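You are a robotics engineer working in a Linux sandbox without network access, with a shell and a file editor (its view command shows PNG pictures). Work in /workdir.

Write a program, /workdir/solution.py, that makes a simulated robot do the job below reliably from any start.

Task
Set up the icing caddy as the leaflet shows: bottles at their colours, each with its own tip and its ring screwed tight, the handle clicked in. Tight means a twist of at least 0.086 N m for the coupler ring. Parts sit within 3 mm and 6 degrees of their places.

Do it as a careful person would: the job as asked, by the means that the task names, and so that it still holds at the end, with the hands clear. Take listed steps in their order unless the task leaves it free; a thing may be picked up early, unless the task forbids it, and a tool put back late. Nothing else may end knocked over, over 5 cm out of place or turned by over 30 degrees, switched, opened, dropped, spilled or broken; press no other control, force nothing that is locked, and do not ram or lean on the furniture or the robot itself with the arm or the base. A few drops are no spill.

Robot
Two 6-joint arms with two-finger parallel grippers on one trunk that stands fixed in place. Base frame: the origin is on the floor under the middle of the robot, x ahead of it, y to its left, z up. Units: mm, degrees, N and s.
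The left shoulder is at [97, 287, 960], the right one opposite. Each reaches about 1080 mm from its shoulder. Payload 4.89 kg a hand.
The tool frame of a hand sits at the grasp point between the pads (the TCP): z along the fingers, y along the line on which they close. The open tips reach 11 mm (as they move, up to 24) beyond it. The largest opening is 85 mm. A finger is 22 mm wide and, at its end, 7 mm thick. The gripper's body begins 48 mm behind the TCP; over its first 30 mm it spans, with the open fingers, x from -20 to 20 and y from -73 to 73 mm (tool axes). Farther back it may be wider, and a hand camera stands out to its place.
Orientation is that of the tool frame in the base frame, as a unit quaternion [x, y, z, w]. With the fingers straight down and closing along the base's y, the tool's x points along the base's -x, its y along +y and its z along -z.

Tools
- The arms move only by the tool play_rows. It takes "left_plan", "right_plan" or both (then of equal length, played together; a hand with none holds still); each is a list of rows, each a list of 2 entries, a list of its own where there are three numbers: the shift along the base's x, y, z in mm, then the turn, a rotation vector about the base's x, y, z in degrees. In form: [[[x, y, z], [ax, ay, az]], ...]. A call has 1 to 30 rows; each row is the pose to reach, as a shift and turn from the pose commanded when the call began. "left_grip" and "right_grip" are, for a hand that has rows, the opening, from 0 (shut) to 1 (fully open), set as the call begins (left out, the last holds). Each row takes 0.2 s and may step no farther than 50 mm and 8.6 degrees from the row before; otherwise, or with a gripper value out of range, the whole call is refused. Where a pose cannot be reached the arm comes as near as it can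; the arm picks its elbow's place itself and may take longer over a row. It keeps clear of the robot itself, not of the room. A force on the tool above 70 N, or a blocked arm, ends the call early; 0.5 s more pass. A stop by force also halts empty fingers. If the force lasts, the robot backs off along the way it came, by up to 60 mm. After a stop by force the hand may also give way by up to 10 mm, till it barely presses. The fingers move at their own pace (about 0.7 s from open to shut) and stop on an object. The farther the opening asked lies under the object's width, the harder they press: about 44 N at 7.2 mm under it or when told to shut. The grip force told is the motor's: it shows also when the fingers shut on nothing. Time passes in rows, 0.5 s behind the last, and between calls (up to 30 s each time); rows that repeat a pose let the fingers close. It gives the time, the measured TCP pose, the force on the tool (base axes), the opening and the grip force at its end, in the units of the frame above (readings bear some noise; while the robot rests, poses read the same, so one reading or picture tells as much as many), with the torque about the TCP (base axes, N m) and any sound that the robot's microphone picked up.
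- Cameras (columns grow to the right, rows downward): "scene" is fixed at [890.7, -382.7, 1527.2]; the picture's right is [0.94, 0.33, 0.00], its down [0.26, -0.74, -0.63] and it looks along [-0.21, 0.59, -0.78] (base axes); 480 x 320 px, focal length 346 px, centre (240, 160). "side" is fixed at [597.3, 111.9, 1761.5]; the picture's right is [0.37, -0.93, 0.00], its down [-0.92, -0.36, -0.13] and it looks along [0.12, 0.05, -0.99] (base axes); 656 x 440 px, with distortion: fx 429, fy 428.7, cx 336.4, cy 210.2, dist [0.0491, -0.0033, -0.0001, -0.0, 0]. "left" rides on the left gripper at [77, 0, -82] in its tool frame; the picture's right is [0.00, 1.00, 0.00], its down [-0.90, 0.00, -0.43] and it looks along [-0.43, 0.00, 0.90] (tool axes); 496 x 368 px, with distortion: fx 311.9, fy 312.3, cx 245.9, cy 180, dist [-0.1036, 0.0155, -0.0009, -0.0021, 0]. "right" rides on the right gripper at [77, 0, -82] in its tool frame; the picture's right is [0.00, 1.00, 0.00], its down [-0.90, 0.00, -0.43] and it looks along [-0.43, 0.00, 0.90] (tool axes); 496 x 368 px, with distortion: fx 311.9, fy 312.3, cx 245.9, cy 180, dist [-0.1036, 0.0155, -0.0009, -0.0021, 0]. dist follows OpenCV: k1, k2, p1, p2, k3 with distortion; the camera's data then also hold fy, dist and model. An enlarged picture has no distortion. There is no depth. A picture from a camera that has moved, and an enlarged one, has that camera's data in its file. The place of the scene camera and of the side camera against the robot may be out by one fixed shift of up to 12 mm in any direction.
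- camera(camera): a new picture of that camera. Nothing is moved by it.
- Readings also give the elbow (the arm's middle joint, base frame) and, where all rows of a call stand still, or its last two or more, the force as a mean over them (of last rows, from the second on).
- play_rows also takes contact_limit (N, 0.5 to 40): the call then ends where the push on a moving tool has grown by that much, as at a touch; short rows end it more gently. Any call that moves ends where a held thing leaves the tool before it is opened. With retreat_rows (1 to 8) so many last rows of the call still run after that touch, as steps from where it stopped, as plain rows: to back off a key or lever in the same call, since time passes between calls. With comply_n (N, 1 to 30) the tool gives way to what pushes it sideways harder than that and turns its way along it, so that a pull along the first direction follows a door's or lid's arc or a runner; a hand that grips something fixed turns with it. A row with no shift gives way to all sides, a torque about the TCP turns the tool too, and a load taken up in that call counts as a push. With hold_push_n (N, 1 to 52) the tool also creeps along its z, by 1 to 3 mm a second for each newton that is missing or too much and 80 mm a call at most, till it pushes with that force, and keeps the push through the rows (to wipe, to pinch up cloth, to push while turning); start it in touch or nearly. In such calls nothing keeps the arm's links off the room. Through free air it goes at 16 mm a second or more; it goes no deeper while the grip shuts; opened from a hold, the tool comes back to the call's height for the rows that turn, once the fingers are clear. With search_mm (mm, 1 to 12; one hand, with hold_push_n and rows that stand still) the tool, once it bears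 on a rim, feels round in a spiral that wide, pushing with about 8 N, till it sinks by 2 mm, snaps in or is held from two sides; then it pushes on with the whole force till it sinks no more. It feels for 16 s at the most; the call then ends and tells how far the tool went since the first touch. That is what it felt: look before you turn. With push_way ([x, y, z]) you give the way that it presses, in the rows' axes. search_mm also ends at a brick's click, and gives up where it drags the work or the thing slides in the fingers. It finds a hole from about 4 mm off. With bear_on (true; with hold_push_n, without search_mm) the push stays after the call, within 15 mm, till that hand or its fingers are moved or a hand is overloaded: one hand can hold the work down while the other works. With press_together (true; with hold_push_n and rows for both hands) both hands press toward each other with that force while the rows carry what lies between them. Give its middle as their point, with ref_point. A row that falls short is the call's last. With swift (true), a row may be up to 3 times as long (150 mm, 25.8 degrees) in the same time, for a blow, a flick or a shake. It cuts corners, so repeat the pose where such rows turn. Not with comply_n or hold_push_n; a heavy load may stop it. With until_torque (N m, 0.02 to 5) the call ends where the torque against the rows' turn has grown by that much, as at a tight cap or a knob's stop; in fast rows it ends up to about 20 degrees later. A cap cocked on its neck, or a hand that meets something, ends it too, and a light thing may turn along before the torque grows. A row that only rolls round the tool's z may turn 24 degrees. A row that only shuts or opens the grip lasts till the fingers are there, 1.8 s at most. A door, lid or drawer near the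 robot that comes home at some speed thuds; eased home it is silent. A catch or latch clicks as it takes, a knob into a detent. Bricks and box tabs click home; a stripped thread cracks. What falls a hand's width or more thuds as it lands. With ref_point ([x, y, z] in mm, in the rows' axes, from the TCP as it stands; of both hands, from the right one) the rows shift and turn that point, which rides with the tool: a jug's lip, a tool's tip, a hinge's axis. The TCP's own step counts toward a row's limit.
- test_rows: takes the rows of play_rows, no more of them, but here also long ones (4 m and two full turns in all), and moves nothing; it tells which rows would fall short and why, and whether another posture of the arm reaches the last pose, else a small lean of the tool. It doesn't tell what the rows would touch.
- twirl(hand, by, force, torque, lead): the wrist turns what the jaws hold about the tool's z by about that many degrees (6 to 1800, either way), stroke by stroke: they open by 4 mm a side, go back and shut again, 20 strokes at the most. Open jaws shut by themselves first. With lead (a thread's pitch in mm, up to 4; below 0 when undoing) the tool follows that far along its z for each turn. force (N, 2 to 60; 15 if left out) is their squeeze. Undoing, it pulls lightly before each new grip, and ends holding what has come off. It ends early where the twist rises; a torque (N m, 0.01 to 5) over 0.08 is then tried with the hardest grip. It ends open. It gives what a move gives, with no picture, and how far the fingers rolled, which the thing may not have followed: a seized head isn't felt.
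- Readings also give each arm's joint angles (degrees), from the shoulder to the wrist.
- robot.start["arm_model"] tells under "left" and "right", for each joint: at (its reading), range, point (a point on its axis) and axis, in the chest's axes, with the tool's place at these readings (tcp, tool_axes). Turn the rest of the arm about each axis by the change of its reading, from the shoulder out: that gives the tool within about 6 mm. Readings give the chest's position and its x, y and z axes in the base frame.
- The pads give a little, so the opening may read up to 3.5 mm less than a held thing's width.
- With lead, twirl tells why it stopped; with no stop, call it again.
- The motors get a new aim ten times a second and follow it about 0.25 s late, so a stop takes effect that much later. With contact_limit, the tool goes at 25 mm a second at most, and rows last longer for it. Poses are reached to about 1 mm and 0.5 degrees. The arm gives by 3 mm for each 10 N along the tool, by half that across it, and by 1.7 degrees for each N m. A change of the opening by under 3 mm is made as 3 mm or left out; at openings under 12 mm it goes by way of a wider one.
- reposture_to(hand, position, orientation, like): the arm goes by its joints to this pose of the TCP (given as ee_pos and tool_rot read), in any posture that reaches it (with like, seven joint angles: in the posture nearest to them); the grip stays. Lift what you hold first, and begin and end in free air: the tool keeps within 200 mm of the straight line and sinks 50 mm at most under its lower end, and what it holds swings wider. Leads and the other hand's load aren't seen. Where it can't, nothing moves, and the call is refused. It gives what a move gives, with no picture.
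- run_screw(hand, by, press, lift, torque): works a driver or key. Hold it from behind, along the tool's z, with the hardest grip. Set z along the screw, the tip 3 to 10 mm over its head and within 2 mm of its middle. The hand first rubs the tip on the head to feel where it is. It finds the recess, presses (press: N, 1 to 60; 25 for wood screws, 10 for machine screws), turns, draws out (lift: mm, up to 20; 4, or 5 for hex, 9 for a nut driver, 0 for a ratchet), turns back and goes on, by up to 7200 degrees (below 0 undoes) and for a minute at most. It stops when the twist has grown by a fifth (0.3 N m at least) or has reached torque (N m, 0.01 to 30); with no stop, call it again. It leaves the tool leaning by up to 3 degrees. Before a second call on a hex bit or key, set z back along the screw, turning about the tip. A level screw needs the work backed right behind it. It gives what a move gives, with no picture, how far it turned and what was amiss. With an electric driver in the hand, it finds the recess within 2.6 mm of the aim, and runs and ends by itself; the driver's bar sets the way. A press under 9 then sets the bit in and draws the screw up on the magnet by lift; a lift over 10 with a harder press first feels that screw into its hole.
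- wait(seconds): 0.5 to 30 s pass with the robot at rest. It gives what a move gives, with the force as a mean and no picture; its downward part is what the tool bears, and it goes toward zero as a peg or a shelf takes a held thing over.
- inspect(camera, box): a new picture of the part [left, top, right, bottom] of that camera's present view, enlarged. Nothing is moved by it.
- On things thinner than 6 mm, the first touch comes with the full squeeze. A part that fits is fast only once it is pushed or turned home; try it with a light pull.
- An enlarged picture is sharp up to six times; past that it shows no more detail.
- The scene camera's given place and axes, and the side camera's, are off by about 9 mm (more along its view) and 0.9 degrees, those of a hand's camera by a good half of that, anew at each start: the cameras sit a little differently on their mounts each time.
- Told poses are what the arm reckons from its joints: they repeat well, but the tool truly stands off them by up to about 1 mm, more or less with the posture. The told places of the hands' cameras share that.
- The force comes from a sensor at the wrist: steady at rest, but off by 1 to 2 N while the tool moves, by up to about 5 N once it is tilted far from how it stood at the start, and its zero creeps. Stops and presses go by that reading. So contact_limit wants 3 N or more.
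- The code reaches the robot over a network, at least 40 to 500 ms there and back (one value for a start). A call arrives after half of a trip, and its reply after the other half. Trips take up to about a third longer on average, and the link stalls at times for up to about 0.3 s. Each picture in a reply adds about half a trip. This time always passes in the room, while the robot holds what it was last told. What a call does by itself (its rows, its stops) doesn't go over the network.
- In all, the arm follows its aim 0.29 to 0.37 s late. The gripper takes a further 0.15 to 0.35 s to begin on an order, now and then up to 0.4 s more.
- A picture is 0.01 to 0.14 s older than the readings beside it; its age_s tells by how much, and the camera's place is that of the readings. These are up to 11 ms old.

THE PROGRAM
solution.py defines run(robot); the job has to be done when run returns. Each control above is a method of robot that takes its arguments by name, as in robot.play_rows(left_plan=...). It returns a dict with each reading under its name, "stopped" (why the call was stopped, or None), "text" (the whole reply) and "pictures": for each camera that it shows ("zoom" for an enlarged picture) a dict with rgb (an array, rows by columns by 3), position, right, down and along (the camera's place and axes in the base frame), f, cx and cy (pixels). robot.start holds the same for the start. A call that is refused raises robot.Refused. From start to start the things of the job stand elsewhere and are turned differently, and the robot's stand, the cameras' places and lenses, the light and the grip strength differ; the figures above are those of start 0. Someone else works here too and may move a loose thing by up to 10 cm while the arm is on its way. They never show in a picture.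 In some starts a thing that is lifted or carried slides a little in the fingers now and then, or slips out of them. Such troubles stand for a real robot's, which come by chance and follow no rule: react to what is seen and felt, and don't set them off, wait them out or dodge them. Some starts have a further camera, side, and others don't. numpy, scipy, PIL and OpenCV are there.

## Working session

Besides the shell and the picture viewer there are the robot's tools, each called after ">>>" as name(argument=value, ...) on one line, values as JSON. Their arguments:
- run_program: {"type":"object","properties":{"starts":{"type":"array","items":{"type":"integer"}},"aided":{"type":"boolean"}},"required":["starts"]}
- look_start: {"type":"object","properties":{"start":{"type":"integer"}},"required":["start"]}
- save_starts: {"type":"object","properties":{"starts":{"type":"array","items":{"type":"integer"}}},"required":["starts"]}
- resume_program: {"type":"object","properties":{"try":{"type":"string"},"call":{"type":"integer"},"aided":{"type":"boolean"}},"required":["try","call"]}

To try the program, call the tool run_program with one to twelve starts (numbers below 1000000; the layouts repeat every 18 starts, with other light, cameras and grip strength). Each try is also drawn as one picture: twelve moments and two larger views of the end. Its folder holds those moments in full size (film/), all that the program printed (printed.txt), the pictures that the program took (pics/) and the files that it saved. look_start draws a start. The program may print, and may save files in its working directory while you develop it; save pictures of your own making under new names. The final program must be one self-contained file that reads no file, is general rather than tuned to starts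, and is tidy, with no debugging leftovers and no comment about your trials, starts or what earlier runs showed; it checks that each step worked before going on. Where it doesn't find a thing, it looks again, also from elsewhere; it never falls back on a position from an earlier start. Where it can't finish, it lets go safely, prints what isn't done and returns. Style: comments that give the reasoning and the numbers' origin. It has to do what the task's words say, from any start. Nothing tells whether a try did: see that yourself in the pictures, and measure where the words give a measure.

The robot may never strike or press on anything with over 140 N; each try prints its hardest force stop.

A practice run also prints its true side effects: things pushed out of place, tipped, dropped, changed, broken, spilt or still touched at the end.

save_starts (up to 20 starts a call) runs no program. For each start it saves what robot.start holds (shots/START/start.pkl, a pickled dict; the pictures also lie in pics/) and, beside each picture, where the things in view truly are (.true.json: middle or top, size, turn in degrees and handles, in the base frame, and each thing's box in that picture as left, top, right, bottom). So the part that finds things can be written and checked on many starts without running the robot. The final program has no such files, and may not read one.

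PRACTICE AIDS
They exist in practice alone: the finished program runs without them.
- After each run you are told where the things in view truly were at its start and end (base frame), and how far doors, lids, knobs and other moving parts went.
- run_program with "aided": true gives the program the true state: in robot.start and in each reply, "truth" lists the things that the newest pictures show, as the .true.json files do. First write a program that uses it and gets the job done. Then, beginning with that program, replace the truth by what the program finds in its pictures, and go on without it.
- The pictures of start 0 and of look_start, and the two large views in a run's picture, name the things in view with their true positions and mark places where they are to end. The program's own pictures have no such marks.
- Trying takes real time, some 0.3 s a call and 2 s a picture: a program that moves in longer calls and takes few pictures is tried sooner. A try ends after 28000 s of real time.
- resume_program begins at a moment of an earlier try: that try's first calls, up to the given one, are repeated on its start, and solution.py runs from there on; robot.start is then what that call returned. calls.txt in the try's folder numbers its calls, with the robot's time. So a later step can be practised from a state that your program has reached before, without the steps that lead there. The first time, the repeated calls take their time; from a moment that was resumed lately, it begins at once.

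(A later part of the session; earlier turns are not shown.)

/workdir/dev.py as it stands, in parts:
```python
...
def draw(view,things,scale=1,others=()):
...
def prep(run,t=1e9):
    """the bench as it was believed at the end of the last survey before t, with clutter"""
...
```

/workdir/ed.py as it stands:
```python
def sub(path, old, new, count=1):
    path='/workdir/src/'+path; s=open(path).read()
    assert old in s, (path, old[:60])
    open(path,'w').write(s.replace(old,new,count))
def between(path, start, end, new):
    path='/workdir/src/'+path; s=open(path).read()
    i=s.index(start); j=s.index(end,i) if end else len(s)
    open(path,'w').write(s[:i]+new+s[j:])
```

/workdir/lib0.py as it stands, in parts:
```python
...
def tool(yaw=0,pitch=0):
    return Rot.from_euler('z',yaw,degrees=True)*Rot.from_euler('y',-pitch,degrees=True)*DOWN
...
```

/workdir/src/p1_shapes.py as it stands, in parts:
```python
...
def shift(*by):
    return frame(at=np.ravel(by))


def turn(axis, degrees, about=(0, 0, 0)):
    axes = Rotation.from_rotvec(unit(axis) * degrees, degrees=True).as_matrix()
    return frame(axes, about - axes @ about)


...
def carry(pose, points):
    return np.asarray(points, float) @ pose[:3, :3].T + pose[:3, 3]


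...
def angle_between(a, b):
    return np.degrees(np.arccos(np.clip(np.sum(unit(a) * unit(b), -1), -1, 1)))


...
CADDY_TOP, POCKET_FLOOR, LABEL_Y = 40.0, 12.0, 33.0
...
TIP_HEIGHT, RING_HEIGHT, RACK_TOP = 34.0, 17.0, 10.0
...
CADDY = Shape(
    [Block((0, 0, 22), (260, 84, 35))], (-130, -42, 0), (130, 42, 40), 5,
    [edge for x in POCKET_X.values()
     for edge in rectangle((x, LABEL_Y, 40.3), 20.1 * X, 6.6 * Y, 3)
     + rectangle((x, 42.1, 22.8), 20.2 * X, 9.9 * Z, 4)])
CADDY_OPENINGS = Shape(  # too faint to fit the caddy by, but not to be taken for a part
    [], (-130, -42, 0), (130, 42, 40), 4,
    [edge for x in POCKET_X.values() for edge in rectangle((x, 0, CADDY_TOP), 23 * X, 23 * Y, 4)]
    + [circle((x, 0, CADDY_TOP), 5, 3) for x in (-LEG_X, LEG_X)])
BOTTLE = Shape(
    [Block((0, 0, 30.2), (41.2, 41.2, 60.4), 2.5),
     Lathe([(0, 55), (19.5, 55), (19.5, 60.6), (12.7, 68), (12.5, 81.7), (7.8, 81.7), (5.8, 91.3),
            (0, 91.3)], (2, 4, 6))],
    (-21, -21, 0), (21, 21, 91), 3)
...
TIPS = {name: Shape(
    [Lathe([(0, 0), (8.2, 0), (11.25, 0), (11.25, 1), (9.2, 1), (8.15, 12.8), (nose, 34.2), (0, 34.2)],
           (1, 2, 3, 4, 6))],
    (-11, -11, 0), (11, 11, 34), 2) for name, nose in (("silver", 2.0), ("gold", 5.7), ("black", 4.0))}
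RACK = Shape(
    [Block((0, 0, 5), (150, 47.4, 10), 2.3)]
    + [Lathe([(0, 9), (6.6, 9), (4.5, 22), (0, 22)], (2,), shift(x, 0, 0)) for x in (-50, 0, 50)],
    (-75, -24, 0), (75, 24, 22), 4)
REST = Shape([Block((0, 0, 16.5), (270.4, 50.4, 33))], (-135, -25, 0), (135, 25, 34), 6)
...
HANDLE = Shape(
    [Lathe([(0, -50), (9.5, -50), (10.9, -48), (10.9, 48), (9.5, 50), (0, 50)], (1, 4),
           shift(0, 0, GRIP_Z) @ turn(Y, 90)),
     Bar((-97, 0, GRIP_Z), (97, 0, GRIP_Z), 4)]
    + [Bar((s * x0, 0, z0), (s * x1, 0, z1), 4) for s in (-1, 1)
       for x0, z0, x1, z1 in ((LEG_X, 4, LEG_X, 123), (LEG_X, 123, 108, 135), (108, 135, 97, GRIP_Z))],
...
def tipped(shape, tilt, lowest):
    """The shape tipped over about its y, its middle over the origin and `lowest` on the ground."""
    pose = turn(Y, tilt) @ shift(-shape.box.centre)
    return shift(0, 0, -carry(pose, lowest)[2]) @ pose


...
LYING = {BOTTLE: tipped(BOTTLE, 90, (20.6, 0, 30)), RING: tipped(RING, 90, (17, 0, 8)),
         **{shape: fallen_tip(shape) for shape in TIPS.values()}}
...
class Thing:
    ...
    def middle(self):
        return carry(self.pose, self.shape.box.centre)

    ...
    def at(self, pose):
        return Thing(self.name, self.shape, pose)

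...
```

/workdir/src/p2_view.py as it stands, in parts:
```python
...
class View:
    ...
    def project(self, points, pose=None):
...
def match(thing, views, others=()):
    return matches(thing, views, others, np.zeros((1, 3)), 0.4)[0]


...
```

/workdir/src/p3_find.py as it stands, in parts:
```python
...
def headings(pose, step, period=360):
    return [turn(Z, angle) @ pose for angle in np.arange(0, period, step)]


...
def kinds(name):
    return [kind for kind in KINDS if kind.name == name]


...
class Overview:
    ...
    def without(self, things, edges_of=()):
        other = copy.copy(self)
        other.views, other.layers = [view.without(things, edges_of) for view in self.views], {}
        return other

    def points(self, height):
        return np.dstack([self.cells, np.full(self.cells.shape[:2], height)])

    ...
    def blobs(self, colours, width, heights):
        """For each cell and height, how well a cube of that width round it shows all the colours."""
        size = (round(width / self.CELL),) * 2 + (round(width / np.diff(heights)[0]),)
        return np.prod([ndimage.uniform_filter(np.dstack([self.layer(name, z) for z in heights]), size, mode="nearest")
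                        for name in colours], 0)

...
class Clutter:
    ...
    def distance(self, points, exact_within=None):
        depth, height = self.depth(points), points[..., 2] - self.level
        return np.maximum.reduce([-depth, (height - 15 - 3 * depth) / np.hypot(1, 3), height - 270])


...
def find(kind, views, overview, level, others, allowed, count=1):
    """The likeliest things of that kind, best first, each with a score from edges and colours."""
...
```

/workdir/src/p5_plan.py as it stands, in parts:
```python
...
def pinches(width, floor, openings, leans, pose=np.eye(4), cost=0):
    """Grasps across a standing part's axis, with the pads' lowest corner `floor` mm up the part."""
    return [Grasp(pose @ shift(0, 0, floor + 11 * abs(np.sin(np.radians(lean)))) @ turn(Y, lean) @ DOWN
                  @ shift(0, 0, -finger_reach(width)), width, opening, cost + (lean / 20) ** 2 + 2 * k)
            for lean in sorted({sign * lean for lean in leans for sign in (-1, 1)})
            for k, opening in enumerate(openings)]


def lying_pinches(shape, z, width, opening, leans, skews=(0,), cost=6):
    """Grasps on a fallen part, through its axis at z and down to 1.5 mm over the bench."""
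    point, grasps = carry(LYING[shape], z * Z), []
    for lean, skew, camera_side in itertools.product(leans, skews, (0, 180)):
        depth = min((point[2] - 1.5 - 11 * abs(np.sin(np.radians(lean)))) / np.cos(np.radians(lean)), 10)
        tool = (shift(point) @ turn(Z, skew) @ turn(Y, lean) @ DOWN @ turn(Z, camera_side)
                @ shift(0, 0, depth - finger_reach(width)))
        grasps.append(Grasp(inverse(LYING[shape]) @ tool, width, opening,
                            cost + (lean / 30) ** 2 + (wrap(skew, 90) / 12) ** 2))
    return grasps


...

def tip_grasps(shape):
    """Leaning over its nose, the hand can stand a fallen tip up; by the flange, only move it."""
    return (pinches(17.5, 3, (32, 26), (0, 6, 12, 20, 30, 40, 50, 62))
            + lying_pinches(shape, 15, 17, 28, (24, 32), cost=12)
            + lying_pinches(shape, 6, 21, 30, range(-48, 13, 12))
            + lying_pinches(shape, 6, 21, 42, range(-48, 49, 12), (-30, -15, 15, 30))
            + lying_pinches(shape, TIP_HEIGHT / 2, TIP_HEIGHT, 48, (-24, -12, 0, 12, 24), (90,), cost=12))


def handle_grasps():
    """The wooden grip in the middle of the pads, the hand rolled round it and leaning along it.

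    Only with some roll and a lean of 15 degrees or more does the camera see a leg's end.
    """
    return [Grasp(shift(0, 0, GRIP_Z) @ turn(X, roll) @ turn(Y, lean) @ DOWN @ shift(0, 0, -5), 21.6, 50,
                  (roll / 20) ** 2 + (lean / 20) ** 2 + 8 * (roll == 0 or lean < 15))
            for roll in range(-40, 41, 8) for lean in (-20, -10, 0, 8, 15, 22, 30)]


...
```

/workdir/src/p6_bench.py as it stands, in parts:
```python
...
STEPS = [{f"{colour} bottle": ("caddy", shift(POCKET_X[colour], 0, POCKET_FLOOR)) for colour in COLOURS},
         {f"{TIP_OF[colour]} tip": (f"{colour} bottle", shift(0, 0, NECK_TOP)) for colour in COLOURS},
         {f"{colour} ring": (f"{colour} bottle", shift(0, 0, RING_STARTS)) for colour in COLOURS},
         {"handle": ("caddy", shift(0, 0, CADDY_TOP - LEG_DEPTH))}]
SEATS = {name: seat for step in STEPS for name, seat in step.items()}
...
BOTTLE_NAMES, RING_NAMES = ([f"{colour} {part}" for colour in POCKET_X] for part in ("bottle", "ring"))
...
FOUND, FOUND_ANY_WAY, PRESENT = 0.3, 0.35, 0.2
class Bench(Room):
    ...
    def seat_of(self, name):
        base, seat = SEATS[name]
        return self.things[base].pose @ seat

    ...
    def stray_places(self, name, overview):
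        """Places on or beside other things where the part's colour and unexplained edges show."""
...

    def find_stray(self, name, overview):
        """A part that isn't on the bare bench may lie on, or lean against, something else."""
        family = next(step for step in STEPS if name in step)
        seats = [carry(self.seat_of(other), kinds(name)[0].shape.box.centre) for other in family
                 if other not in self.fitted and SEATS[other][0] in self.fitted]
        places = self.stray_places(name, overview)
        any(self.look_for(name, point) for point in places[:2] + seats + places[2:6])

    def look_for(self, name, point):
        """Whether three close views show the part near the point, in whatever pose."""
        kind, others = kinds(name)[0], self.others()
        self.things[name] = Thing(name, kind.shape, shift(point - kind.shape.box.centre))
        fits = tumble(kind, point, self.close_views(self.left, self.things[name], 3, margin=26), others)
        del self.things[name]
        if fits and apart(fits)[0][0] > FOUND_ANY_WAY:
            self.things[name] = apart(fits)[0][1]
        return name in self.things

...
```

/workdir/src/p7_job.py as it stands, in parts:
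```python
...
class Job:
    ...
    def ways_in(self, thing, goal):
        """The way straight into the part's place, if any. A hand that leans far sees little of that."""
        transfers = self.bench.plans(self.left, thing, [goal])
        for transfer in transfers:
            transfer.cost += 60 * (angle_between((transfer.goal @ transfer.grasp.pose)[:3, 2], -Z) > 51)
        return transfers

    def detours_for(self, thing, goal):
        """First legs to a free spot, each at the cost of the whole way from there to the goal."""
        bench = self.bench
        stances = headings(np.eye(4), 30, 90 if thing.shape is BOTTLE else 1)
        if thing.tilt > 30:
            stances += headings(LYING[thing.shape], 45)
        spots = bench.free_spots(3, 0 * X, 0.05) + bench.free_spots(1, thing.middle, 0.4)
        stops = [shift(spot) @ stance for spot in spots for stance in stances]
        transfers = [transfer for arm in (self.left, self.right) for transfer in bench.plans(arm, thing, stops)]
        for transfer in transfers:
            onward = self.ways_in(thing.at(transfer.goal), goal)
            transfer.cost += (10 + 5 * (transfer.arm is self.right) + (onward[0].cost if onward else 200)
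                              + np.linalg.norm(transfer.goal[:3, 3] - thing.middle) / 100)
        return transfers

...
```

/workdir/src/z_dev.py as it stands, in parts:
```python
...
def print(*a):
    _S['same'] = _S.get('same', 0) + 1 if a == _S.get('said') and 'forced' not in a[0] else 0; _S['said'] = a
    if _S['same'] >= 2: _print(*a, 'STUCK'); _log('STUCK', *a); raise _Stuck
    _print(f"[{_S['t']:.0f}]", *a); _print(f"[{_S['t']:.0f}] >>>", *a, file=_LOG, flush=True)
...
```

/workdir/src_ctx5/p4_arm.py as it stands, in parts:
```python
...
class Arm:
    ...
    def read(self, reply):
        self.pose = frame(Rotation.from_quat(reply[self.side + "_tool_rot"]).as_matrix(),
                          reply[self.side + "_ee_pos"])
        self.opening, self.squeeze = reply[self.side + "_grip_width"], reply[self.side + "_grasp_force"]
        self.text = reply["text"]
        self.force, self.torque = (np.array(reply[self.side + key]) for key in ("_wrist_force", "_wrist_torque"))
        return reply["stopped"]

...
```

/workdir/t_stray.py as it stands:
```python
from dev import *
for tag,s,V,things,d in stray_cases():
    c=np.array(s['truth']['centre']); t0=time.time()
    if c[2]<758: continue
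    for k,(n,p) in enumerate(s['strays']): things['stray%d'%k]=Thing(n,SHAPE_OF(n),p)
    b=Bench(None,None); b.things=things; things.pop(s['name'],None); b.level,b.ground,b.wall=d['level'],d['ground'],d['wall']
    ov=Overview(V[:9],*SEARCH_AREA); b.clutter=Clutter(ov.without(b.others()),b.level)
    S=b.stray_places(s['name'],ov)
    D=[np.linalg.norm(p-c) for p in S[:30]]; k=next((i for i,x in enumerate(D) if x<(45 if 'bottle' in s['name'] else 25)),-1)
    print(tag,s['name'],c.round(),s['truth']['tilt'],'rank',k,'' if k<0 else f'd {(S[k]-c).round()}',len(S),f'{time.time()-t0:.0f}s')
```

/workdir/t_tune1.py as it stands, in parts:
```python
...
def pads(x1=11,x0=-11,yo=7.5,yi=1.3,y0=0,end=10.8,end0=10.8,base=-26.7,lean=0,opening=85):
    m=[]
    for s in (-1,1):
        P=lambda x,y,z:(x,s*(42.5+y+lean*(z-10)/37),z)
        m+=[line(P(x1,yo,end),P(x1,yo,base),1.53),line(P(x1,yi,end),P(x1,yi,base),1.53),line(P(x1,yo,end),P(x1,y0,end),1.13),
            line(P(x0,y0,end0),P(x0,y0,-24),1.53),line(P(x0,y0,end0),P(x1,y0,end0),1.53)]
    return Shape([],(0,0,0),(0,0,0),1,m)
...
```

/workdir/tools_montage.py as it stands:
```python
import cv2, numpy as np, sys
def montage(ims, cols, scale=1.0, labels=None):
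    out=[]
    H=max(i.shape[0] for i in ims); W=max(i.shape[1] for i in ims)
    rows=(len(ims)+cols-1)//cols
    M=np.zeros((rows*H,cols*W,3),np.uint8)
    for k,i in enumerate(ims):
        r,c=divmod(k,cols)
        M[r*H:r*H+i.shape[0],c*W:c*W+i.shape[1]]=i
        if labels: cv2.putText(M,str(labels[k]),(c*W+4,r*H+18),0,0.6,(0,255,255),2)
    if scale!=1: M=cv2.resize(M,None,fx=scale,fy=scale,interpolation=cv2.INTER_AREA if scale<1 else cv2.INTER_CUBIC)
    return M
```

```bash
cd /workdir && cat > t_x.py <<'EOF'
from dev import *
V,job,b,W,ov=prep('022_start65',430); name='pink bottle'; b.things.pop(name,None)
print(list(b.things))
others=b.others(); large=[t for t in others if t.shape in (CADDY,RACK,REST,BOTTLE,HANDLE)]
o=ov.without([t for t in others if t not in large],large+[Thing('o',CADDY_OPENINGS,b.things['caddy'].pose)])
hs=b.level+np.arange(8,125,8); B=o.blobs(['pink'],54,hs)
for p in ((826,324),(838,348)):
    i,j=((np.array(p)-o.low)/4).astype(int); print(p,B[i,j])
ims=[]
for v in o.views:
    im=draw(v,[]); u=v.project(np.array([826,324,810.])).astype(int).clip(70,[426,298]); ims.append(cv2.resize(im[u[1]-70:u[1]+70,u[0]-70:u[0]+70],None,fx=2,fy=2))
cv2.imwrite('v/a.png',montage(ims,5))
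EOF
python t_x.py
```

```text
['caddy', 'leaflet', 'rest', 'rack', 'blue bottle', 'green bottle', 'handle', 'pink ring', 'green ring', 'blue ring', 'black tip', 'gold tip', 'silver tip']
(826, 324) [0.33 0.33 0.34 0.36 0.38 0.4  0.4  0.41 0.4  0.38 0.33 0.28 0.23 0.19 0.16]
(838, 348) [0.46 0.44 0.41 0.39 0.36 0.31 0.26 0.22 0.18 0.14 0.1  0.06 0.04 0.02 0.02]
```

View /workdir/v/a.png

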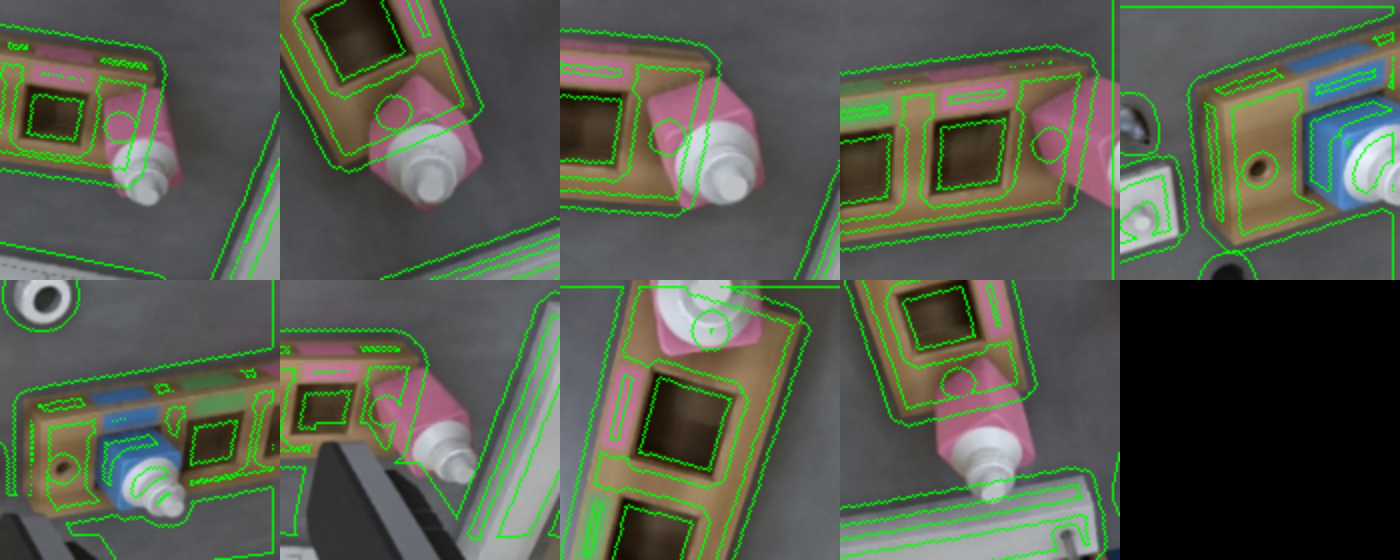

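```bash
cd /workdir && python - <<'EOF'
from ed import *
sub('p3_find.py',''', size, mode="nearest")
                        for name in colours], 0)''',''', size, mode="constant")
                        for name in colours], 0)''')
between('p6_bench.py','    def find_stray(','    def look_for(','''    def find_stray(self, name, overview):
        """A part that isn't on the bare bench may lie on, or lean against, something else."""
        kind, family = kinds(name)[0], next(step for step in STEPS if name in step)
        over_caddy = self.things["caddy"].distance(overview.points(self.level + 20)) < 15
        resting = find(kind, overview.views, overview, self.level + CADDY_TOP, self.others(), over_caddy)
        seats = [carry(self.seat_of(other), kind.shape.box.centre) for other in family
                 if other not in self.fitted and SEATS[other][0] in self.fitted]
        places = self.stray_places(name, overview)
        for point in [thing.middle for score, thing in resting if score > FOUND] + places[:2] + seats + places[2:6]:
            if self.look_for(name, point):
                return

''')
EOF
python t_stray.py | cut -d' ' -f1-3,7-; cat > t_x.py <<'EOF'
from dev import *
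for run,t,name in (('022_start65',430,'pink bottle'),('022_start65',700,'pink bottle'),('022_start62',222,'blue bottle')):
    V,job,b,W,ov=prep(run,t); b.things.pop(name,None)
    tr=[x for v in W for x in v.truth if name.replace(' ',' icing ') in x['name']][-1]
    over=b.things["caddy"].distance(ov.points(b.level + 20)) < 15
    print(run,tr['centre'],[p.round() for p in b.stray_places(name,ov)[:3]],[(round(s,2),t.middle) for s,t in find(kinds(name)[0],W,ov,b.level+40,b.others(),over)])
EOF
python t_x.py; ./build.sh
```

```text
start52#2 blue ring 32 rank 3 d [-11. -11.   0.] 8 2s
start53#0 blue bottle 0 rank 1 d [ -3.  -3. -13.] 2 2s
start53#1 pink bottle 90 rank 0 d [-2. 12. 11.] 4 2s
start53#2 gold tip 0 rank 0 d [-8. -4. -9.] 14 2s
start59#0 green bottle 90 rank 0 d [37. 21. 11.] 3 2s
start59#1 black tip 767.] 0 rank 0 d [ -6.  -1. -11.] 8 2s
start59#3 gold tip 180 rank 0 d [ 0.  1. 19.] 7 2s
start60#0 pink bottle 50 rank 0 d [  1. -20. -13.] 3 2s
start60#1 green bottle 90 rank 0 d [-15.   2.  11.] 2 2s
start60#2 blue ring 180 rank -1  9 2s
start60#3 green ring 0 rank 1 d [-1.  8. 16.] 12 2s
022_start65 [826.0, 324.0, 825.0] [array([830., 332., 788.])] [(np.float64(0.47), array([825.57, 324.1 , 825.14]))]
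022_start65 [831.0, 324.0, 825.0] [array([834., 328., 788.])] [(np.float64(0.46), array([830.71, 324.23, 825.14]))]
022_start62 [864.0, 207.0, 825.0] [array([862., 208., 811.]), array([742., 544., 787.])] [(np.float64(0.51), array([863.93, 207.14, 824.93]))]
2017 solution.py
```

>>> run_program(starts=[72,74,75,76,85,89])

```text
start 72: the program ran to its end; ended at 1315 s after 562 calls; force stops 0; side effects: none; picture: runs/023_start72/film.png
truly, at the start (base frame, mm): pink icing bottle middle [739.0, 322.0, 785.0], turned -54.0 degrees; silver icing tip middle [941.0, -16.0, 767.0], turned -35.0 degrees; green icing bottle middle [731.0, 402.0, 785.0], turned -45.0 degrees; gold icing tip middle [884.0, -117.0, 757.0], turned 41.0 degrees; blue icing bottle middle [954.0, 318.0, 785.0], turned -95.0 degrees; black icing tip middle [971.0, 83.0, 747.0], turned -106.0 degrees; coupler ring middle [672.0, -6.0, 748.0], turned -88.0 degrees; coupler ring middle [707.0, 48.0, 748.0], turned -90.0 degrees; coupler ring middle [704.0, -101.0, 748.0], turned 177.0 degrees; caddy handle middle [863.0, 487.0, 819.0], turned 1.0 degrees; handle rest middle [863.0, 487.0, 757.0], turned -89.0 degrees; glass storage jar middle [419.0, 661.0, 1030.0], turned 9.0 degrees; icing caddy middle [836.0, 200.0, 760.0], turned -90.0 degrees; tape spool middle [808.0, -372.0, 825.0], turned 155.0 degrees; empty core middle [808.0, -372.0, 824.0], turned 108.0 degrees; wide tape dispenser middle [776.0, -389.0, 797.0], turned -90.0 degrees
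truly, at the end (base frame, mm): pink icing bottle middle [836.0, 266.0, 797.0], turned -90.0 degrees; silver icing tip middle [836.0, 266.0, 851.0], turned -35.0 degrees; green icing bottle middle [835.0, 200.0, 797.0], turned -180.0 degrees; gold icing tip middle [835.0, 200.0, 851.0], turned 90.0 degrees; blue icing bottle middle [835.0, 134.0, 797.0], turned -90.0 degrees; black icing tip middle [835.0, 134.0, 851.0], turned -61.0 degrees; coupler ring middle [835.0, 200.0, 830.0], turned -125.0 degrees; coupler ring middle [836.0, 266.0, 830.0], turned -97.0 degrees; coupler ring middle [835.0, 134.0, 830.0], turned -129.0 degrees; caddy handle middle [835.0, 200.0, 836.0], turned -90.0 degrees; glass storage jar middle [419.0, 661.0, 1030.0], turned 9.0 degrees; golden syrup bottle middle [278.0, 633.0, 1031.0], turned -1.0 degrees
[1315] The caddy is set up.

start 74: the program ran to its end; ended at 1331 s after 599 calls; force stops 0; side effects: none; picture: runs/023_start74/film.png
truly, at the start (base frame, mm): pink icing bottle middle [766.0, 373.0, 785.0], turned -60.0 degrees; silver icing tip middle [728.0, 66.0, 757.0], turned -107.0 degrees; green icing bottle middle [788.0, 476.0, 785.0], turned -70.0 degrees; gold icing tip middle [982.0, -26.0, 748.0], turned 51.0 degrees; blue icing bottle middle [982.0, 451.0, 785.0], turned -63.0 degrees; black icing tip middle [945.0, 100.0, 767.0], turned 155.0 degrees; coupler ring middle [758.0, 248.0, 748.0], turned 155.0 degrees; coupler ring middle [754.0, 170.0, 748.0], turned 175.0 degrees; coupler ring middle [793.0, 3.0, 748.0], turned -142.0 degrees; caddy handle middle [867.0, 579.0, 819.0], turned -5.0 degrees; lid middle [469.0, 761.0, 1115.0], turned 9.0 degrees; glass storage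 jar middle [469.0, 761.0, 1030.0], turned 9.0 degrees; empty core middle [858.0, -272.0, 824.0], turned 108.0 degrees
truly, at the end (base frame, mm): pink icing bottle middle [886.0, 365.0, 797.0], turned -90.0 degrees; silver icing tip middle [886.0, 365.0, 851.0], turned -93.0 degrees; green icing bottle middle [886.0, 299.0, 797.0], turned 1.0 degrees; gold icing tip middle [886.0, 298.0, 851.0], turned 89.0 degrees; blue icing bottle middle [886.0, 233.0, 797.0], turned -89.0 degrees; black icing tip middle [886.0, 233.0, 851.0], turned -174.0 degrees; coupler ring middle [886.0, 299.0, 830.0], turned 88.0 degrees; coupler ring middle [886.0, 365.0, 830.0], turned 153.0 degrees; coupler ring middle [886.0, 233.0, 830.0], turned -179.0 degrees; caddy handle middle [886.0, 299.0, 836.0], turned -90.0 degrees; lid middle [469.0, 761.0, 1115.0], turned 9.0 degrees; glass storage jar middle [469.0, 761.0, 1030.0], turned 9.0 degrees
[970] Setback: the fingers didn't close on the green ring.
[1331] The caddy is set up.

start 75: the program ran to its end; ended at 1482 s after 586 calls; force stops 0; side effects: none; picture: runs/023_start75/film.png
truly, at the start (base frame, mm): pink icing bottle middle [825.0, 374.0, 785.0], turned -2.0 degrees; silver icing tip middle [987.0, -42.0, 767.0], turned -86.0 degrees; green icing bottle middle [823.0, 201.0, 785.0], turned -173.0 degrees; gold icing tip middle [921.0, -132.0, 757.0], turned -44.0 degrees; blue icing bottle middle [965.0, 385.0, 785.0], turned -48.0 degrees; black icing tip middle [983.0, 8.0, 767.0], turned -86.0 degrees; coupler ring middle [846.0, 73.0, 748.0], turned -100.0 degrees; coupler ring middle [882.0, -21.0, 748.0], turned -72.0 degrees; coupler ring middle [781.0, -80.0, 748.0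], turned -165.0 degrees; caddy handle middle [966.0, 473.0, 819.0], turned 2.0 degrees; glass storage jar middle [519.0, 661.0, 1030.0], turned 9.0 degrees
truly, at the end (base frame, mm): pink icing bottle middle [934.0, 265.0, 797.0], turned -90.0 degrees; silver icing tip middle [934.0, 266.0, 851.0], turned -57.0 degrees; green icing bottle middle [935.0, 199.0, 797.0], turned 90.0 degrees; gold icing tip middle [935.0, 199.0, 851.0], turned -3.0 degrees; blue icing bottle middle [935.0, 133.0, 797.0], turned -89.0 degrees; black icing tip middle [935.0, 133.0, 851.0], turned -73.0 degrees; coupler ring middle [934.0, 265.0, 830.0], turned -135.0 degrees; coupler ring middle [935.0, 133.0, 830.0], turned -45.0 degrees; coupler ring middle [935.0, 199.0, 830.0], turned 172.0 degrees; caddy handle middle [935.0, 199.0, 836.0], turned -90.0 degrees; lid middle [519.0, 661.0, 1115.0], turned 9.0 degrees; glass storage jar middle [519.0, 661.0, 1030.0], turned 9.0 degrees
[1482] The caddy is set up.

start 76: the program ran to its end; ended at 1025 s after 492 calls; force stops 0; side effects: none; picture: runs/023_start76/film.png
truly, at the start (base frame, mm): pink icing bottle middle [859.0, 442.0, 785.0], turned -115.0 degrees; silver icing tip middle [844.0, 25.0, 767.0], turned -93.0 degrees; green icing bottle middle [678.0, 342.0, 785.0], turned 125.0 degrees; gold icing tip middle [928.0, 12.0, 757.0], turned 25.0 degrees; blue icing bottle middle [1030.0, 441.0, 785.0], turned 154.0 degrees; black icing tip middle [908.0, 180.0, 757.0], turned 11.0 degrees; coupler ring middle [686.0, 122.0, 748.0], turned -82.0 degrees; coupler ring middle [742.0, 33.0, 748.0], turned 21.0 degrees; coupler ring middle [666.0, -23.0, 748.0], turned 56.0 degrees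; caddy handle middle [809.0, 531.0, 819.0], turned 5.0 degrees; glass storage jar middle [419.0, 711.0, 1030.0], turned 9.0 degrees; golden syrup bottle middle [278.0, 683.0, 1031.0], turned -1.0 degrees; handle rest middle [809.0, 531.0, 757.0], turned -85.0 degrees; tape spool middle [808.0, -322.0, 825.0], turned 155.0 degrees; empty core middle [808.0, -322.0, 824.0], turned 108.0 degrees; nozzle stand middle [844.0, 25.0, 751.0], turned -93.0 degrees
truly, at the end (base frame, mm): pink icing bottle middle [836.0, 315.0, 797.0], turned -180.0 degrees; silver icing tip middle [836.0, 316.0, 851.0], turned -107.0 degrees; green icing bottle middle [836.0, 250.0, 797.0], turned 0.0 degrees; gold icing tip middle [836.0, 250.0, 851.0], turned 26.0 degrees; blue icing bottle middle [836.0, 184.0, 797.0], turned 90.0 degrees; black icing tip middle [836.0, 184.0, 851.0], turned -30.0 degrees; coupler ring middle [836.0, 184.0, 830.0], turned -134.0 degrees; coupler ring middle [836.0, 315.0, 830.0], turned 76.0 degrees; coupler ring middle [836.0, 250.0, 830.0], turned 124.0 degrees; caddy handle middle [836.0, 250.0, 836.0], turned -90.0 degrees; glass storage jar middle [419.0, 711.0, 1030.0], turned 9.0 degrees; golden syrup bottle middle [278.0, 683.0, 1031.0], turned -1.0 degrees
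[1025] The caddy is set up.

start 85: the program ran to its end; ended at 2500 s after 946 calls; force stops 0; side effects: none; picture: runs/023_start85/film.png
truly, at the start (base frame, mm): pink icing bottle middle [881.0, 376.0, 785.0], turned -118.0 degrees; silver icing tip middle [744.0, -32.0, 747.0], turned 102.0 degrees; green icing bottle middle [744.0, 343.0, 785.0], turned 118.0 degrees; gold icing tip middle [913.0, -75.0, 757.0], turned -100.0 degrees; blue icing bottle middle [922.0, 216.0, 785.0], turned -23.0 degrees; black icing tip middle [770.0, 39.0, 767.0], turned 66.0 degrees; coupler ring middle [705.0, 192.0, 748.0], turned 178.0 degrees; coupler ring middle [691.0, 18.0, 748.0], turned 64.0 degrees; coupler ring middle [673.0, -65.0, 748.0], turned 3.0 degrees; caddy handle middle [842.0, 478.0, 819.0], turned 5.0 degrees; golden syrup bottle middle [278.0, 633.0, 1031.0], turned -1.0 degrees; nozzle stand middle [797.0, -26.0, 751.0], turned -85.0 degrees; handle rest middle [842.0, 478.0, 757.0], turned -85.0 degrees; empty core middle [808.0, -372.0, 824.0], turned 108.0 degrees
truly, at the end (base frame, mm): pink icing bottle middle [836.0, 267.0, 797.0], turned -179.0 degrees; silver icing tip middle [835.0, 266.0, 851.0], turned -46.0 degrees; green icing bottle middle [836.0, 200.0, 797.0], turned 0.0 degrees; gold icing tip middle [836.0, 200.0, 851.0], turned -62.0 degrees; blue icing bottle middle [835.0, 134.0, 797.0], turned 1.0 degrees; black icing tip middle [835.0, 134.0, 851.0], turned 66.0 degrees; coupler ring middle [835.0, 134.0, 830.0], turned 128.0 degrees; coupler ring middle [836.0, 267.0, 830.0], turned -140.0 degrees; coupler ring middle [836.0, 200.0, 830.0], turned -4.0 degrees; caddy handle middle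 [836.0, 200.0, 836.0], turned -90.0 degrees; glass storage jar middle [419.0, 661.0, 1030.0], turned 9.0 degrees; golden syrup bottle middle [278.0, 633.0, 1031.0], turned -1.0 degrees
[342] Setback: the left arm was stopped: stopped in row 6 (left hand): the held thing left the tool; the commanded pose is now the measured one.
[498] Setback: the fingers didn't close on the silver tip.
[648] Setback: the fingers didn't close on the silver tip.
[807] Setback: the left arm was stopped: stopped in row 3 (left hand): the held thing left the tool; the commanded pose is now the measured one.
[965] Setback: the fingers didn't close on the silver tip.
[1762] Setback: the left arm was stopped: stopped in row 6 (left hand): the held thing left the tool; the commanded pose is now the measured one.
[2500] The caddy is set up.

start 89: the program ran to its end; ended at 1193 s after 550 calls; force stops 0; side effects: none; picture: runs/023_start89/film.png
truly, at the start (base frame, mm): pink icing bottle middle [693.0, 478.0, 785.0], turned -83.0 degrees; silver icing tip middle [980.0, 50.0, 757.0], turned -171.0 degrees; green icing bottle middle [675.0, 399.0, 785.0], turned -17.0 degrees; gold icing tip middle [828.0, -42.0, 757.0], turned 170.0 degrees; blue icing bottle middle [928.0, 489.0, 785.0], turned -177.0 degrees; black icing tip middle [903.0, 91.0, 747.0], turned 130.0 degrees; coupler ring middle [656.0, 232.0, 748.0], turned -13.0 degrees; coupler ring middle [672.0, 131.0, 748.0], turned -57.0 degrees; coupler ring middle [682.0, 46.0, 748.0], turned 108.0 degrees; caddy handle middle [830.0, 570.0, 819.0], turned 1.0 degrees; lid middle [419.0, 761.0, 1115.0], turned 9.0 degrees; glass storage jar middle [419.0, 761.0, 1030.0], turned 9.0 degrees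; golden syrup bottle middle [278.0, 733.0, 1031.0], turned -1.0 degrees; second golden syrup bottle flip lid middle [278.0, 732.0, 1119.0], turned to -0.0 degrees (shut 0.0, open 150.0); nozzle stand middle [856.0, 75.0, 751.0], turned -90.0 degrees; tape spool middle [808.0, -272.0, 825.0], turned 155.0 degrees
truly, at the end (base frame, mm): pink icing bottle middle [836.0, 366.0, 797.0], turned -90.0 degrees; silver icing tip middle [836.0, 366.0, 851.0], turned -157.0 degrees; green icing bottle middle [835.0, 300.0, 797.0], turned 91.0 degrees; gold icing tip middle [835.0, 300.0, 851.0], turned -127.0 degrees; blue icing bottle middle [836.0, 234.0, 797.0], turned 90.0 degrees; black icing tip middle [836.0, 234.0, 851.0], turned 29.0 degrees; coupler ring middle [835.0, 300.0, 830.0], turned -64.0 degrees; coupler ring middle [836.0, 234.0, 830.0], turned -17.0 degrees; coupler ring middle [836.0, 366.0, 830.0], turned 147.0 degrees; caddy handle middle [835.0, 300.0, 836.0], turned -90.0 degrees; lid middle [419.0, 761.0, 1115.0], turned 9.0 degrees; glass storage jar middle [419.0, 761.0, 1030.0], turned 9.0 degrees; second golden syrup bottle flip lid middle [278.0, 732.0, 1119.0], turned to -0.0 degrees (shut 0.0, open 150.0); golden syrup bottle middle [278.0, 733.0, 1031.0], turned -1.0 degrees
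truly, parts that move: second golden syrup bottle flip lid turns from 0 (shut) to 150 (open) degrees: -0 at the start, -0 to -0 on the way, -0 at the end
[1193] The caddy is set up.
```

```bash
cd /workdir; cp solution.py sol_023.py; grep -E "TAKE|>>>|left the tool|silver|touch" runs/023_start85/log.txt | sed -n '7,62p' | cut -c1-175
```

```text
[227]     l [834.  265.3 811.8] F [0.  0.3 1. ] Tz -0.03 w 40.8 g 23.0 | touch 
[231] TAKE green bottle left cost 2.0 open 60 lean 0 yaw 29 -> lean 0 yaw -90 [836.1 199.5 752.1]
[275]     l [836.4 199.8 810.8] F [0.6 0.1 0.1] Tz -0.01 w 40.8 g 23.2 | touch 
[280] TAKE black tip left cost 7.3 open 32 lean 20 yaw -15 -> lean 20 yaw -16 [835.7 133.1 833.9]
[317]     l [828.3 135.1 863.3] F [-0.2  0.5  1.3] Tz -0.01 w 16.8 g 23.7 | touch 
[321] TAKE gold tip left cost 6.0 open 32 lean 20 yaw -30 -> lean 20 yaw -14 [836.2 199.6 834.7]
[342]     l [894.5 -27.  930.7] F [-0.5  0.2  0.8] Tz 0.0 w 11.5 g 0.1 | stopped in row 6 (left hand): the held thing left the tool; the commanded pose is now the measured one
[342] >>> Setback: the left arm was stopped: stopped in row 6 (left hand): the held thing left the tool; the commanded pose is now the measured one.
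[463]   close silver tip [743.7 -32.2 747. ] tilt 105 edges 0.49 colour 0.60
[463]       caddy:0.48 leaflet:0.68/0.33/0.29 rest:0.64/0.49/0.41 rack:0.64/0.30 <blue bottle 0.55> <pink bottle 0.52> <green bottle 0.53> <black tip 0.64> pink ring:0.57/0.57
[463]       caddy [836. 199. 760.]; leaflet [1065.  163.  864.]; rest [842. 477. 757.]; rack [796. -27. 751.]; handle [842. 477. 820.]; pink ring [692.  17. 749.]; green ring 
[463] TAKE silver tip left cost 28.2 open 32 lean 43 yaw 8 -> lean 62 yaw -120 [678.  104.  740.2]
[486]   refit silver tip d [ 0.2 -0.1  0. ] turn [-0.  -0.   0.3] m 0.39 #51
[498]     l [731.8 -34.4 765.7] F [-1.2  2.   1.3] Tz -0.2 w 13.2 g 0.0 | stopped in row 1 (left hand): the held thing left the tool; the commanded pose is now the measured on
[498] >>> Setback: the fingers didn't close on the silver tip.
[622]   close silver tip [752.7 -31.1 747. ] tilt 105 edges 0.40 colour 0.56
[622]       caddy:0.49 leaflet:0.71/0.32/0.26 rest:0.57 rack:0.64/0.28/0.28 <blue bottle 0.56> <pink bottle 0.53> <green bottle 0.54> <black tip 0.63> pink ring:0.59/0.57/0.54
[622]       caddy [836. 199. 760.]; leaflet [1065.  163.  864.]; rest [842. 477. 757.]; rack [796. -27. 751.]; handle [842. 477. 820.]; pink ring [672. -66. 749.]; green ring 
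[622] TAKE silver tip left cost 28.7 open 32 lean 43 yaw 8 -> lean 62 yaw -120 [678.  104.  740.2]
[638]   refit silver tip d [ 0.2 -0.   0. ] turn [-0.   0.   0.7] m 0.39 #65
[648] >>> Setback: the fingers didn't close on the silver tip.
[775]   close silver tip [755.4 -30.7 747. ] tilt 105 edges 0.42 colour 0.57
[775]       caddy:0.49 leaflet:0.71/0.29/0.27 rest:0.64/0.51/0.49 rack:0.63/0.27/0.26 <blue bottle 0.56> <pink bottle 0.53> <green bottle 0.53> <black tip 0.64> pink ring:0.57
[775]       caddy [836. 199. 760.]; leaflet [1065.  163.  864.]; rest [842. 477. 757.]; rack [798. -27. 751.]; handle [842. 477. 820.]; pink ring [705. 191. 749.]; green ring 
[775] TAKE silver tip left cost 28.9 open 32 lean 43 yaw 9 -> lean 62 yaw -120 [678.  104.  740.2]
[794]   refit silver tip d [0.6 0.2 0. ] turn [-0.  -0.   0.3] m 0.42 #79
[807]     l [743.6 -32.1 787. ] F [-1.5  1.4  0.8] Tz -0.16 w 12.0 g 0.1 | stopped in row 3 (left hand): the held thing left the tool; the commanded pose is now the measured o
[807] >>> Setback: the left arm was stopped: stopped in row 3 (left hand): the held thing left the tool; the commanded pose is now the measured one.
[936]   close silver tip [759.3 -30.2 747. ] tilt 105 edges 0.40 colour 0.58
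[936]       caddy:0.48 leaflet:0.73/0.32/0.27 rest:0.63/0.46/0.46 rack:0.62/0.24 <blue bottle 0.56> <pink bottle 0.54> <green bottle 0.53> <black tip 0.65> pink ring:0.61/0.58
[936]       caddy [836. 199. 760.]; leaflet [1065.  163.  864.]; rest [842. 477. 757.]; rack [803. -27. 751.]; handle [842. 477. 820.]; pink ring [692.  17. 749.]; green ring 
[936] TAKE silver tip left cost 28.8 open 32 lean 43 yaw 8 -> lean 62 yaw -120 [678.  104.  740.2]
[954]   refit silver tip d [0.1 0.1 0. ] turn [-0.   0.   0.6] m 0.40 #93
[965] >>> Setback: the fingers didn't close on the silver tip.
[967]     l [747.3 -31.7 838.4] F [-1.4  1.3  0.5] Tz -0.18 w 13.2 g 0.1 | stopped in row 3 (left hand): the held thing left the tool; the commanded pose is now the measured o
[1091]   close silver tip [763.  -29.6 747. ] tilt 105 edges 0.41 colour 0.59
[1091]       caddy:0.49 leaflet:0.69/0.32/0.28 rest:0.57 rack:0.65/0.27 <blue bottle 0.57> <pink bottle 0.53> <green bottle 0.53> <black tip 0.63> pink ring:0.59/0.58/0.57 gre
[1091]       caddy [836. 199. 760.]; leaflet [1065.  163.  864.]; rest [842. 477. 757.]; rack [806. -26. 751.]; handle [842. 477. 820.]; pink ring [673. -66. 749.]; green ring
[1091] TAKE silver tip left cost 29.0 open 32 lean 43 yaw 7 -> lean 62 yaw -120 [678.  104.  740.2]
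[1107]   refit silver tip d [0.7 0.  0. ] turn [-0.   0.   0.6] m 0.42 #107
[1127]   in hand silver tip d [-0. -0.  0.] turn [ 0. -0. -0.] m 0.43->0.43 w 16.0 g 19.5 #108 
[1140]     l [667.4  85.4 763.6] F [-1.9  2.3  0.5] Tz -0.34 w 16.0 g 19.2 | touch 
[1265]   close silver tip [678.1 103.5 757.2] tilt 0 edges 0.51 colour 0.79
[1265]       caddy:0.48 leaflet:0.70/0.34/0.29 rest:0.63/0.49 rack:0.65/0.28 <blue bottle 0.56> <pink bottle 0.53> <green bottle 0.53> <black tip 0.64> pink ring:0.57/0.56/0.5
[1265]       caddy [836. 199. 760.]; leaflet [1065.  163.  864.]; rest [842. 477. 757.]; rack [806. -27. 751.]; handle [842. 477. 820.]; pink ring [705. 191. 749.]; green ring
[1265] TAKE silver tip left cost 5.3 open 32 lean 12 yaw -15 -> lean 12 yaw -15 [836.5 265.2 834. ]
[1271]   refit silver tip d [0.4 0.1 0. ] turn [0. 0. 0.] m 0.45 #122
[1288]   in hand silver tip d [-0. -0.  0.] turn [ 0. -0.  0.] m 0.49->0.49 w 17.2 g 23.8 #123 
[1302]     l [831.5 267.5 862.9] F [-0.4  0.   1.7] Tz -0.02 w 17.2 g 23.8 | touch 
[1307]   refit silver tip d [-0.2  0.5  0. ] turn [ 0. -0. -0.] m 0.47 #127
[1307] TAKE gold tip left cost 43.2 open 48 lean 24 yaw -26 -> lean 20 yaw -37 [689.9 115.9 751.4]
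[1350]     l [682.9  98.8 767.4] F [ 0.1  0.2 -1. ] Tz 0.0 w 34.5 g 31.6 | touch 
[1462]       caddy:0.48 leaflet:0.73/0.34/0.29 rest:0.55/0.43 rack:0.65/0.28/0.10 <blue bottle 0.56> <pink bottle 0.55> <green bottle 0.53> <black tip 0.64> <silver tip 0.47> 
[1462] TAKE gold tip left cost 9.2 open 32 lean 59 yaw -127 -> lean 40 yaw 1 [836.3 199.4 834. ]
[1503]     l [820.9 199.4 862.8] F [-1.5  1.4  2.2] Tz -0.15 w 16.5 g 19.3 | touch 
[1507] TAKE blue ring left cost 5.5 open 52 lean 6 yaw -15 -> lean 6 yaw -60 [835.9 133.3 827. ]
```

```bash
cd /workdir && cat > tips.py <<'EOF'
import glob,re,sys
for f in sorted(glob.glob('runs/0*/log.txt')):
    if int(f[5:8])<int(sys.argv[1]): continue
    L=open(f).read().split('\n')
    for i,l in enumerate(L):
        m=re.match(r'\[(\d+)\] TAKE (\w+) tip (\w+) cost (\S+) open (\d+) lean (\d+) yaw \S+ -> lean (\d+) yaw \S+ \[(.*)\]',l)
        if not m or (m.group(6)==m.group(7) and m.group(5) in('32','26') and int(m.group(6))<45): continue
        out=[]
        for k in L[i+1:]:
            if 'TAKE' in k or 'survey' in k: break
            if '>>>' in k: out.append('slip' if 'left the tool' in k else k.split('Setback:')[-1][:30])
            if 'in hand' in k: out.append('w'+k.split(' w ')[1].split()[0])
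            if 'lowered' in k: out.append('low'+k.split()[-1])
        print(f[5:16],m.group(2),'open',m.group(5),m.group(6),'->',m.group(7),'z',m.group(8).split()[-1],' '.join(out))
EOF
python tips.py 18 | sort -k2,2 -k4,4 -s
```

```text
020_start47 black open 30 12 -> 12 z 751. w21.6 low-0.2
022_start62 black open 30 0 -> 0 z 750.6 w22.0 low-0.0
023_start89 black open 30 0 -> 0 z 751.3 w21.6 low-0.3
018_start0/ black open 32 52 -> 50 z 833.8 w16.0 w16.0 low-1.0
020_start47 black open 32 52 -> 50 z 833.6 w16.1 low1.9
022_start62 black open 32 52 -> 50 z 833.5  forced drop.
022_start62 black open 32 52 -> 50 z 833.2 w16.4 low0.4  no hand can get at the green 
023_start72 black open 32 52 -> 50 z 834. w16.0 low0.0
023_start89 black open 32 52 -> 50 z 834.2 w15.7 low-0.6
018_start0/ black open 42 24 -> 24 z 751. w21.6 w21.6 low0.2
023_start72 black open 42 24 -> 24 z 751.5 w21.6 low-0.3
022_start62 black open 48 3 -> 12 z 750.6 w35.2 low-0.1
018_start2/ gold open 30 36 -> 36 z 751.5 w21.6 w21.6 low1.4
019_start2/ gold open 30 36 -> 36 z 751.2 w21.6 w21.6 low0.1
022_start62 gold open 30 0 -> 0 z 750.7 slip
022_start62 gold open 30 0 -> 0 z 750.7 w22.0 low-0.0
022_start66 gold open 30 45 -> 36 z 750.7 w22.0 low0.2
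023_start74 gold open 30 24 -> 24 z 750.7 w21.6 low0.2
018_start1/ gold open 32 50 -> 50 z 741.3 w15.2 w13.6 low4.1
018_start2/ gold open 32 59 -> 40 z 833.8 w15.9 w15.9 low0.2
019_start2/ gold open 32 59 -> 40 z 833.7 w15.9 slip
019_start2/ gold open 32 59 -> 40 z 833.7 w15.9 w15.9 low9.0 w15.9 w15.9 low8.7 w15.9 w15.9 low8.5 w15.9 w15.9 low8.3 w15.9 w15.9 low8.4 w15.9 w15.9 low8.8 w15.9  the gold tip didn't go into i w15.9 low3.9
019_start2/ gold open 32 59 -> 40 z 833.7 w16.5 slip
020_start45 gold open 32 59 -> 40 z 833.3 w16.3 low-0.0  the black tip isn't in sight.
020_start47 gold open 32 49 -> 50 z 833.7 w16.1 low0.4
022_start62 gold open 32 59 -> 40 z 833.2  forced drop.
022_start62 gold open 32 59 -> 40 z 833.6 w16.0 low-0.1
022_start66 gold open 32 59 -> 40 z 833.7 w16.1 low-0.0
023_start74 gold open 32 59 -> 40 z 833.2 w16.0 low0.0
023_start85 gold open 32 59 -> 40 z 834. w16.5 low0.4
020_start45 gold open 48 18 -> 12 z 750.7 w34.8 low0.9
023_start85 gold open 48 24 -> 20 z 751.4 w34.8 low-1.0
020_start45 silver open 30 12 -> 12 z 750.6 w22.3 low1.0
020_start50 silver open 30 12 -> 12 z 750.8 w21.7 low0.1
019_start13 silver open 32 43 -> 62 z 834.5  the fingers didn't close on t
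019_start13 silver open 32 43 -> 62 z 834.1 w15.9 w15.9 low-0.9
020_start45 silver open 32 43 -> 62 z 833.4 w14.8  the caddy isn't where it was.
020_start50 silver open 32 43 -> 62 z 833.4  the fingers met something on 
020_start50 silver open 32 43 -> 62 z 833.3 slip
020_start50 silver open 32 43 -> 62 z 833.7 w16.0  the caddy isn't where it was. w16.0 low-0.4
020_start50 silver open 32 43 -> 62 z 833.7 w16.3  the caddy isn't where it was. w16.0 low8.2
020_start50 silver open 32 43 -> 62 z 833.6 slip
020_start50 silver open 32 43 -> 62 z 833.8 slip
023_start85 silver open 32 43 -> 62 z 740.2  the fingers didn't close on t
023_start85 silver open 32 43 -> 62 z 740.2  the fingers didn't close on t
023_start85 silver open 32 43 -> 62 z 740.2 slip
023_start85 silver open 32 43 -> 62 z 740.2  the fingers didn't close on t
023_start85 silver open 32 43 -> 62 z 740.2 w16.0 low-0.7
020_start50 silver open 42 12 -> 12 z 750.8 slip
```

```bash
cd /workdir && python - <<'EOF'
from ed import *
between('p5_plan.py','def tip_grasps(','def handle_grasps(','''def tip_grasps(shape):
    """A tip is held below its waist, since the cone above would squeeze out of the pads.

    Leaning over its nose, the hand can stand a fallen tip up; by the flange or ends, only move it.
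    """
    return (pinches(17.5, 3, (32, 26), (0, 6, 12, 20, 30, 40, 50))
            + lying_pinches(shape, 13.5, 17.5, 28, (16, 24), cost=8)
            + lying_pinches(shape, 6, 21, 30, range(-48, 13, 12))
            + lying_pinches(shape, 6, 21, 42, range(-48, 49, 12), (-30, -15, 15, 30))
            + lying_pinches(shape, TIP_HEIGHT / 2, TIP_HEIGHT, 48, (-24, -12, 0, 12, 24), (90,), cost=12))


''')
sub('p5_plan.py','down to 1.5 mm over the bench','down to 1 mm over the bench')
sub('p5_plan.py','(point[2] - 1.5 - 11','(point[2] - 1 - 11')
sub('p7_job.py','''            stances += headings(LYING[thing.shape], 45)
''','''            stances += headings(LYING[thing.shape], 45)
        if thing.tilt > 30 and thing.shape in TIPS.values():
            # Set on its rim at 20 degrees, half of what topples it, a tip rights itself.
            stances += headings(tipped(thing.shape, 20, 11.25 * X), 45)
''')
EOF
cat > t_x.py <<'EOF'
from dev import *
V,job,b,W,ov=prep('023_start85',463)
b.things={n:t for n,t in [v for v in V if v.t>=485][0].things.items()}; b.fitted=set(BOTTLE_NAMES+['black tip'])
base=b.things['silver tip']
for fin in ('silver','black','gold'):
  for hd in range(0,360,45):
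    t0=time.time(); sh=TIPS[fin]
    th=Thing('silver tip',sh,shift(*base.middle[:2],b.level)@shift(-30,40,0)@turn(Z,hd)@LYING[sh]); b.things['silver tip']=th; goal=b.seat_of('silver tip')
    D=job.ways_in(th,goal); T=D if D and D[0].cost<35 else D+job.detours_for(th,goal); t=min(T,key=lambda t:t.cost)
    print(fin,hd,t.arm.side,f"cost {t.cost:.0f} open {t.grasp.opening} lean {angle_between(t.tool[:3,2],-Z):.0f} -> {angle_between((t.goal@t.grasp.pose)[:3,2],-Z):.0f} tilt {th.at(t.goal).tilt:.0f}",t.goal[:3,3].round(),f'{time.time()-t0:.0f}s',flush=True)
EOF
python t_x.py
```

```text
Traceback (most recent call last):
  File "/workdir/t_x.py", line 9, in <module>
    D=job.ways_in(th,goal); T=D if D and D[0].cost<35 else D+job.detours_for(th,goal); t=min(T,key=lambda t:t.cost)
                                                                                         ~~~^^^^^^^^^^^^^^^^^^^^^^^
ValueError: min() iterable argument is empty
```

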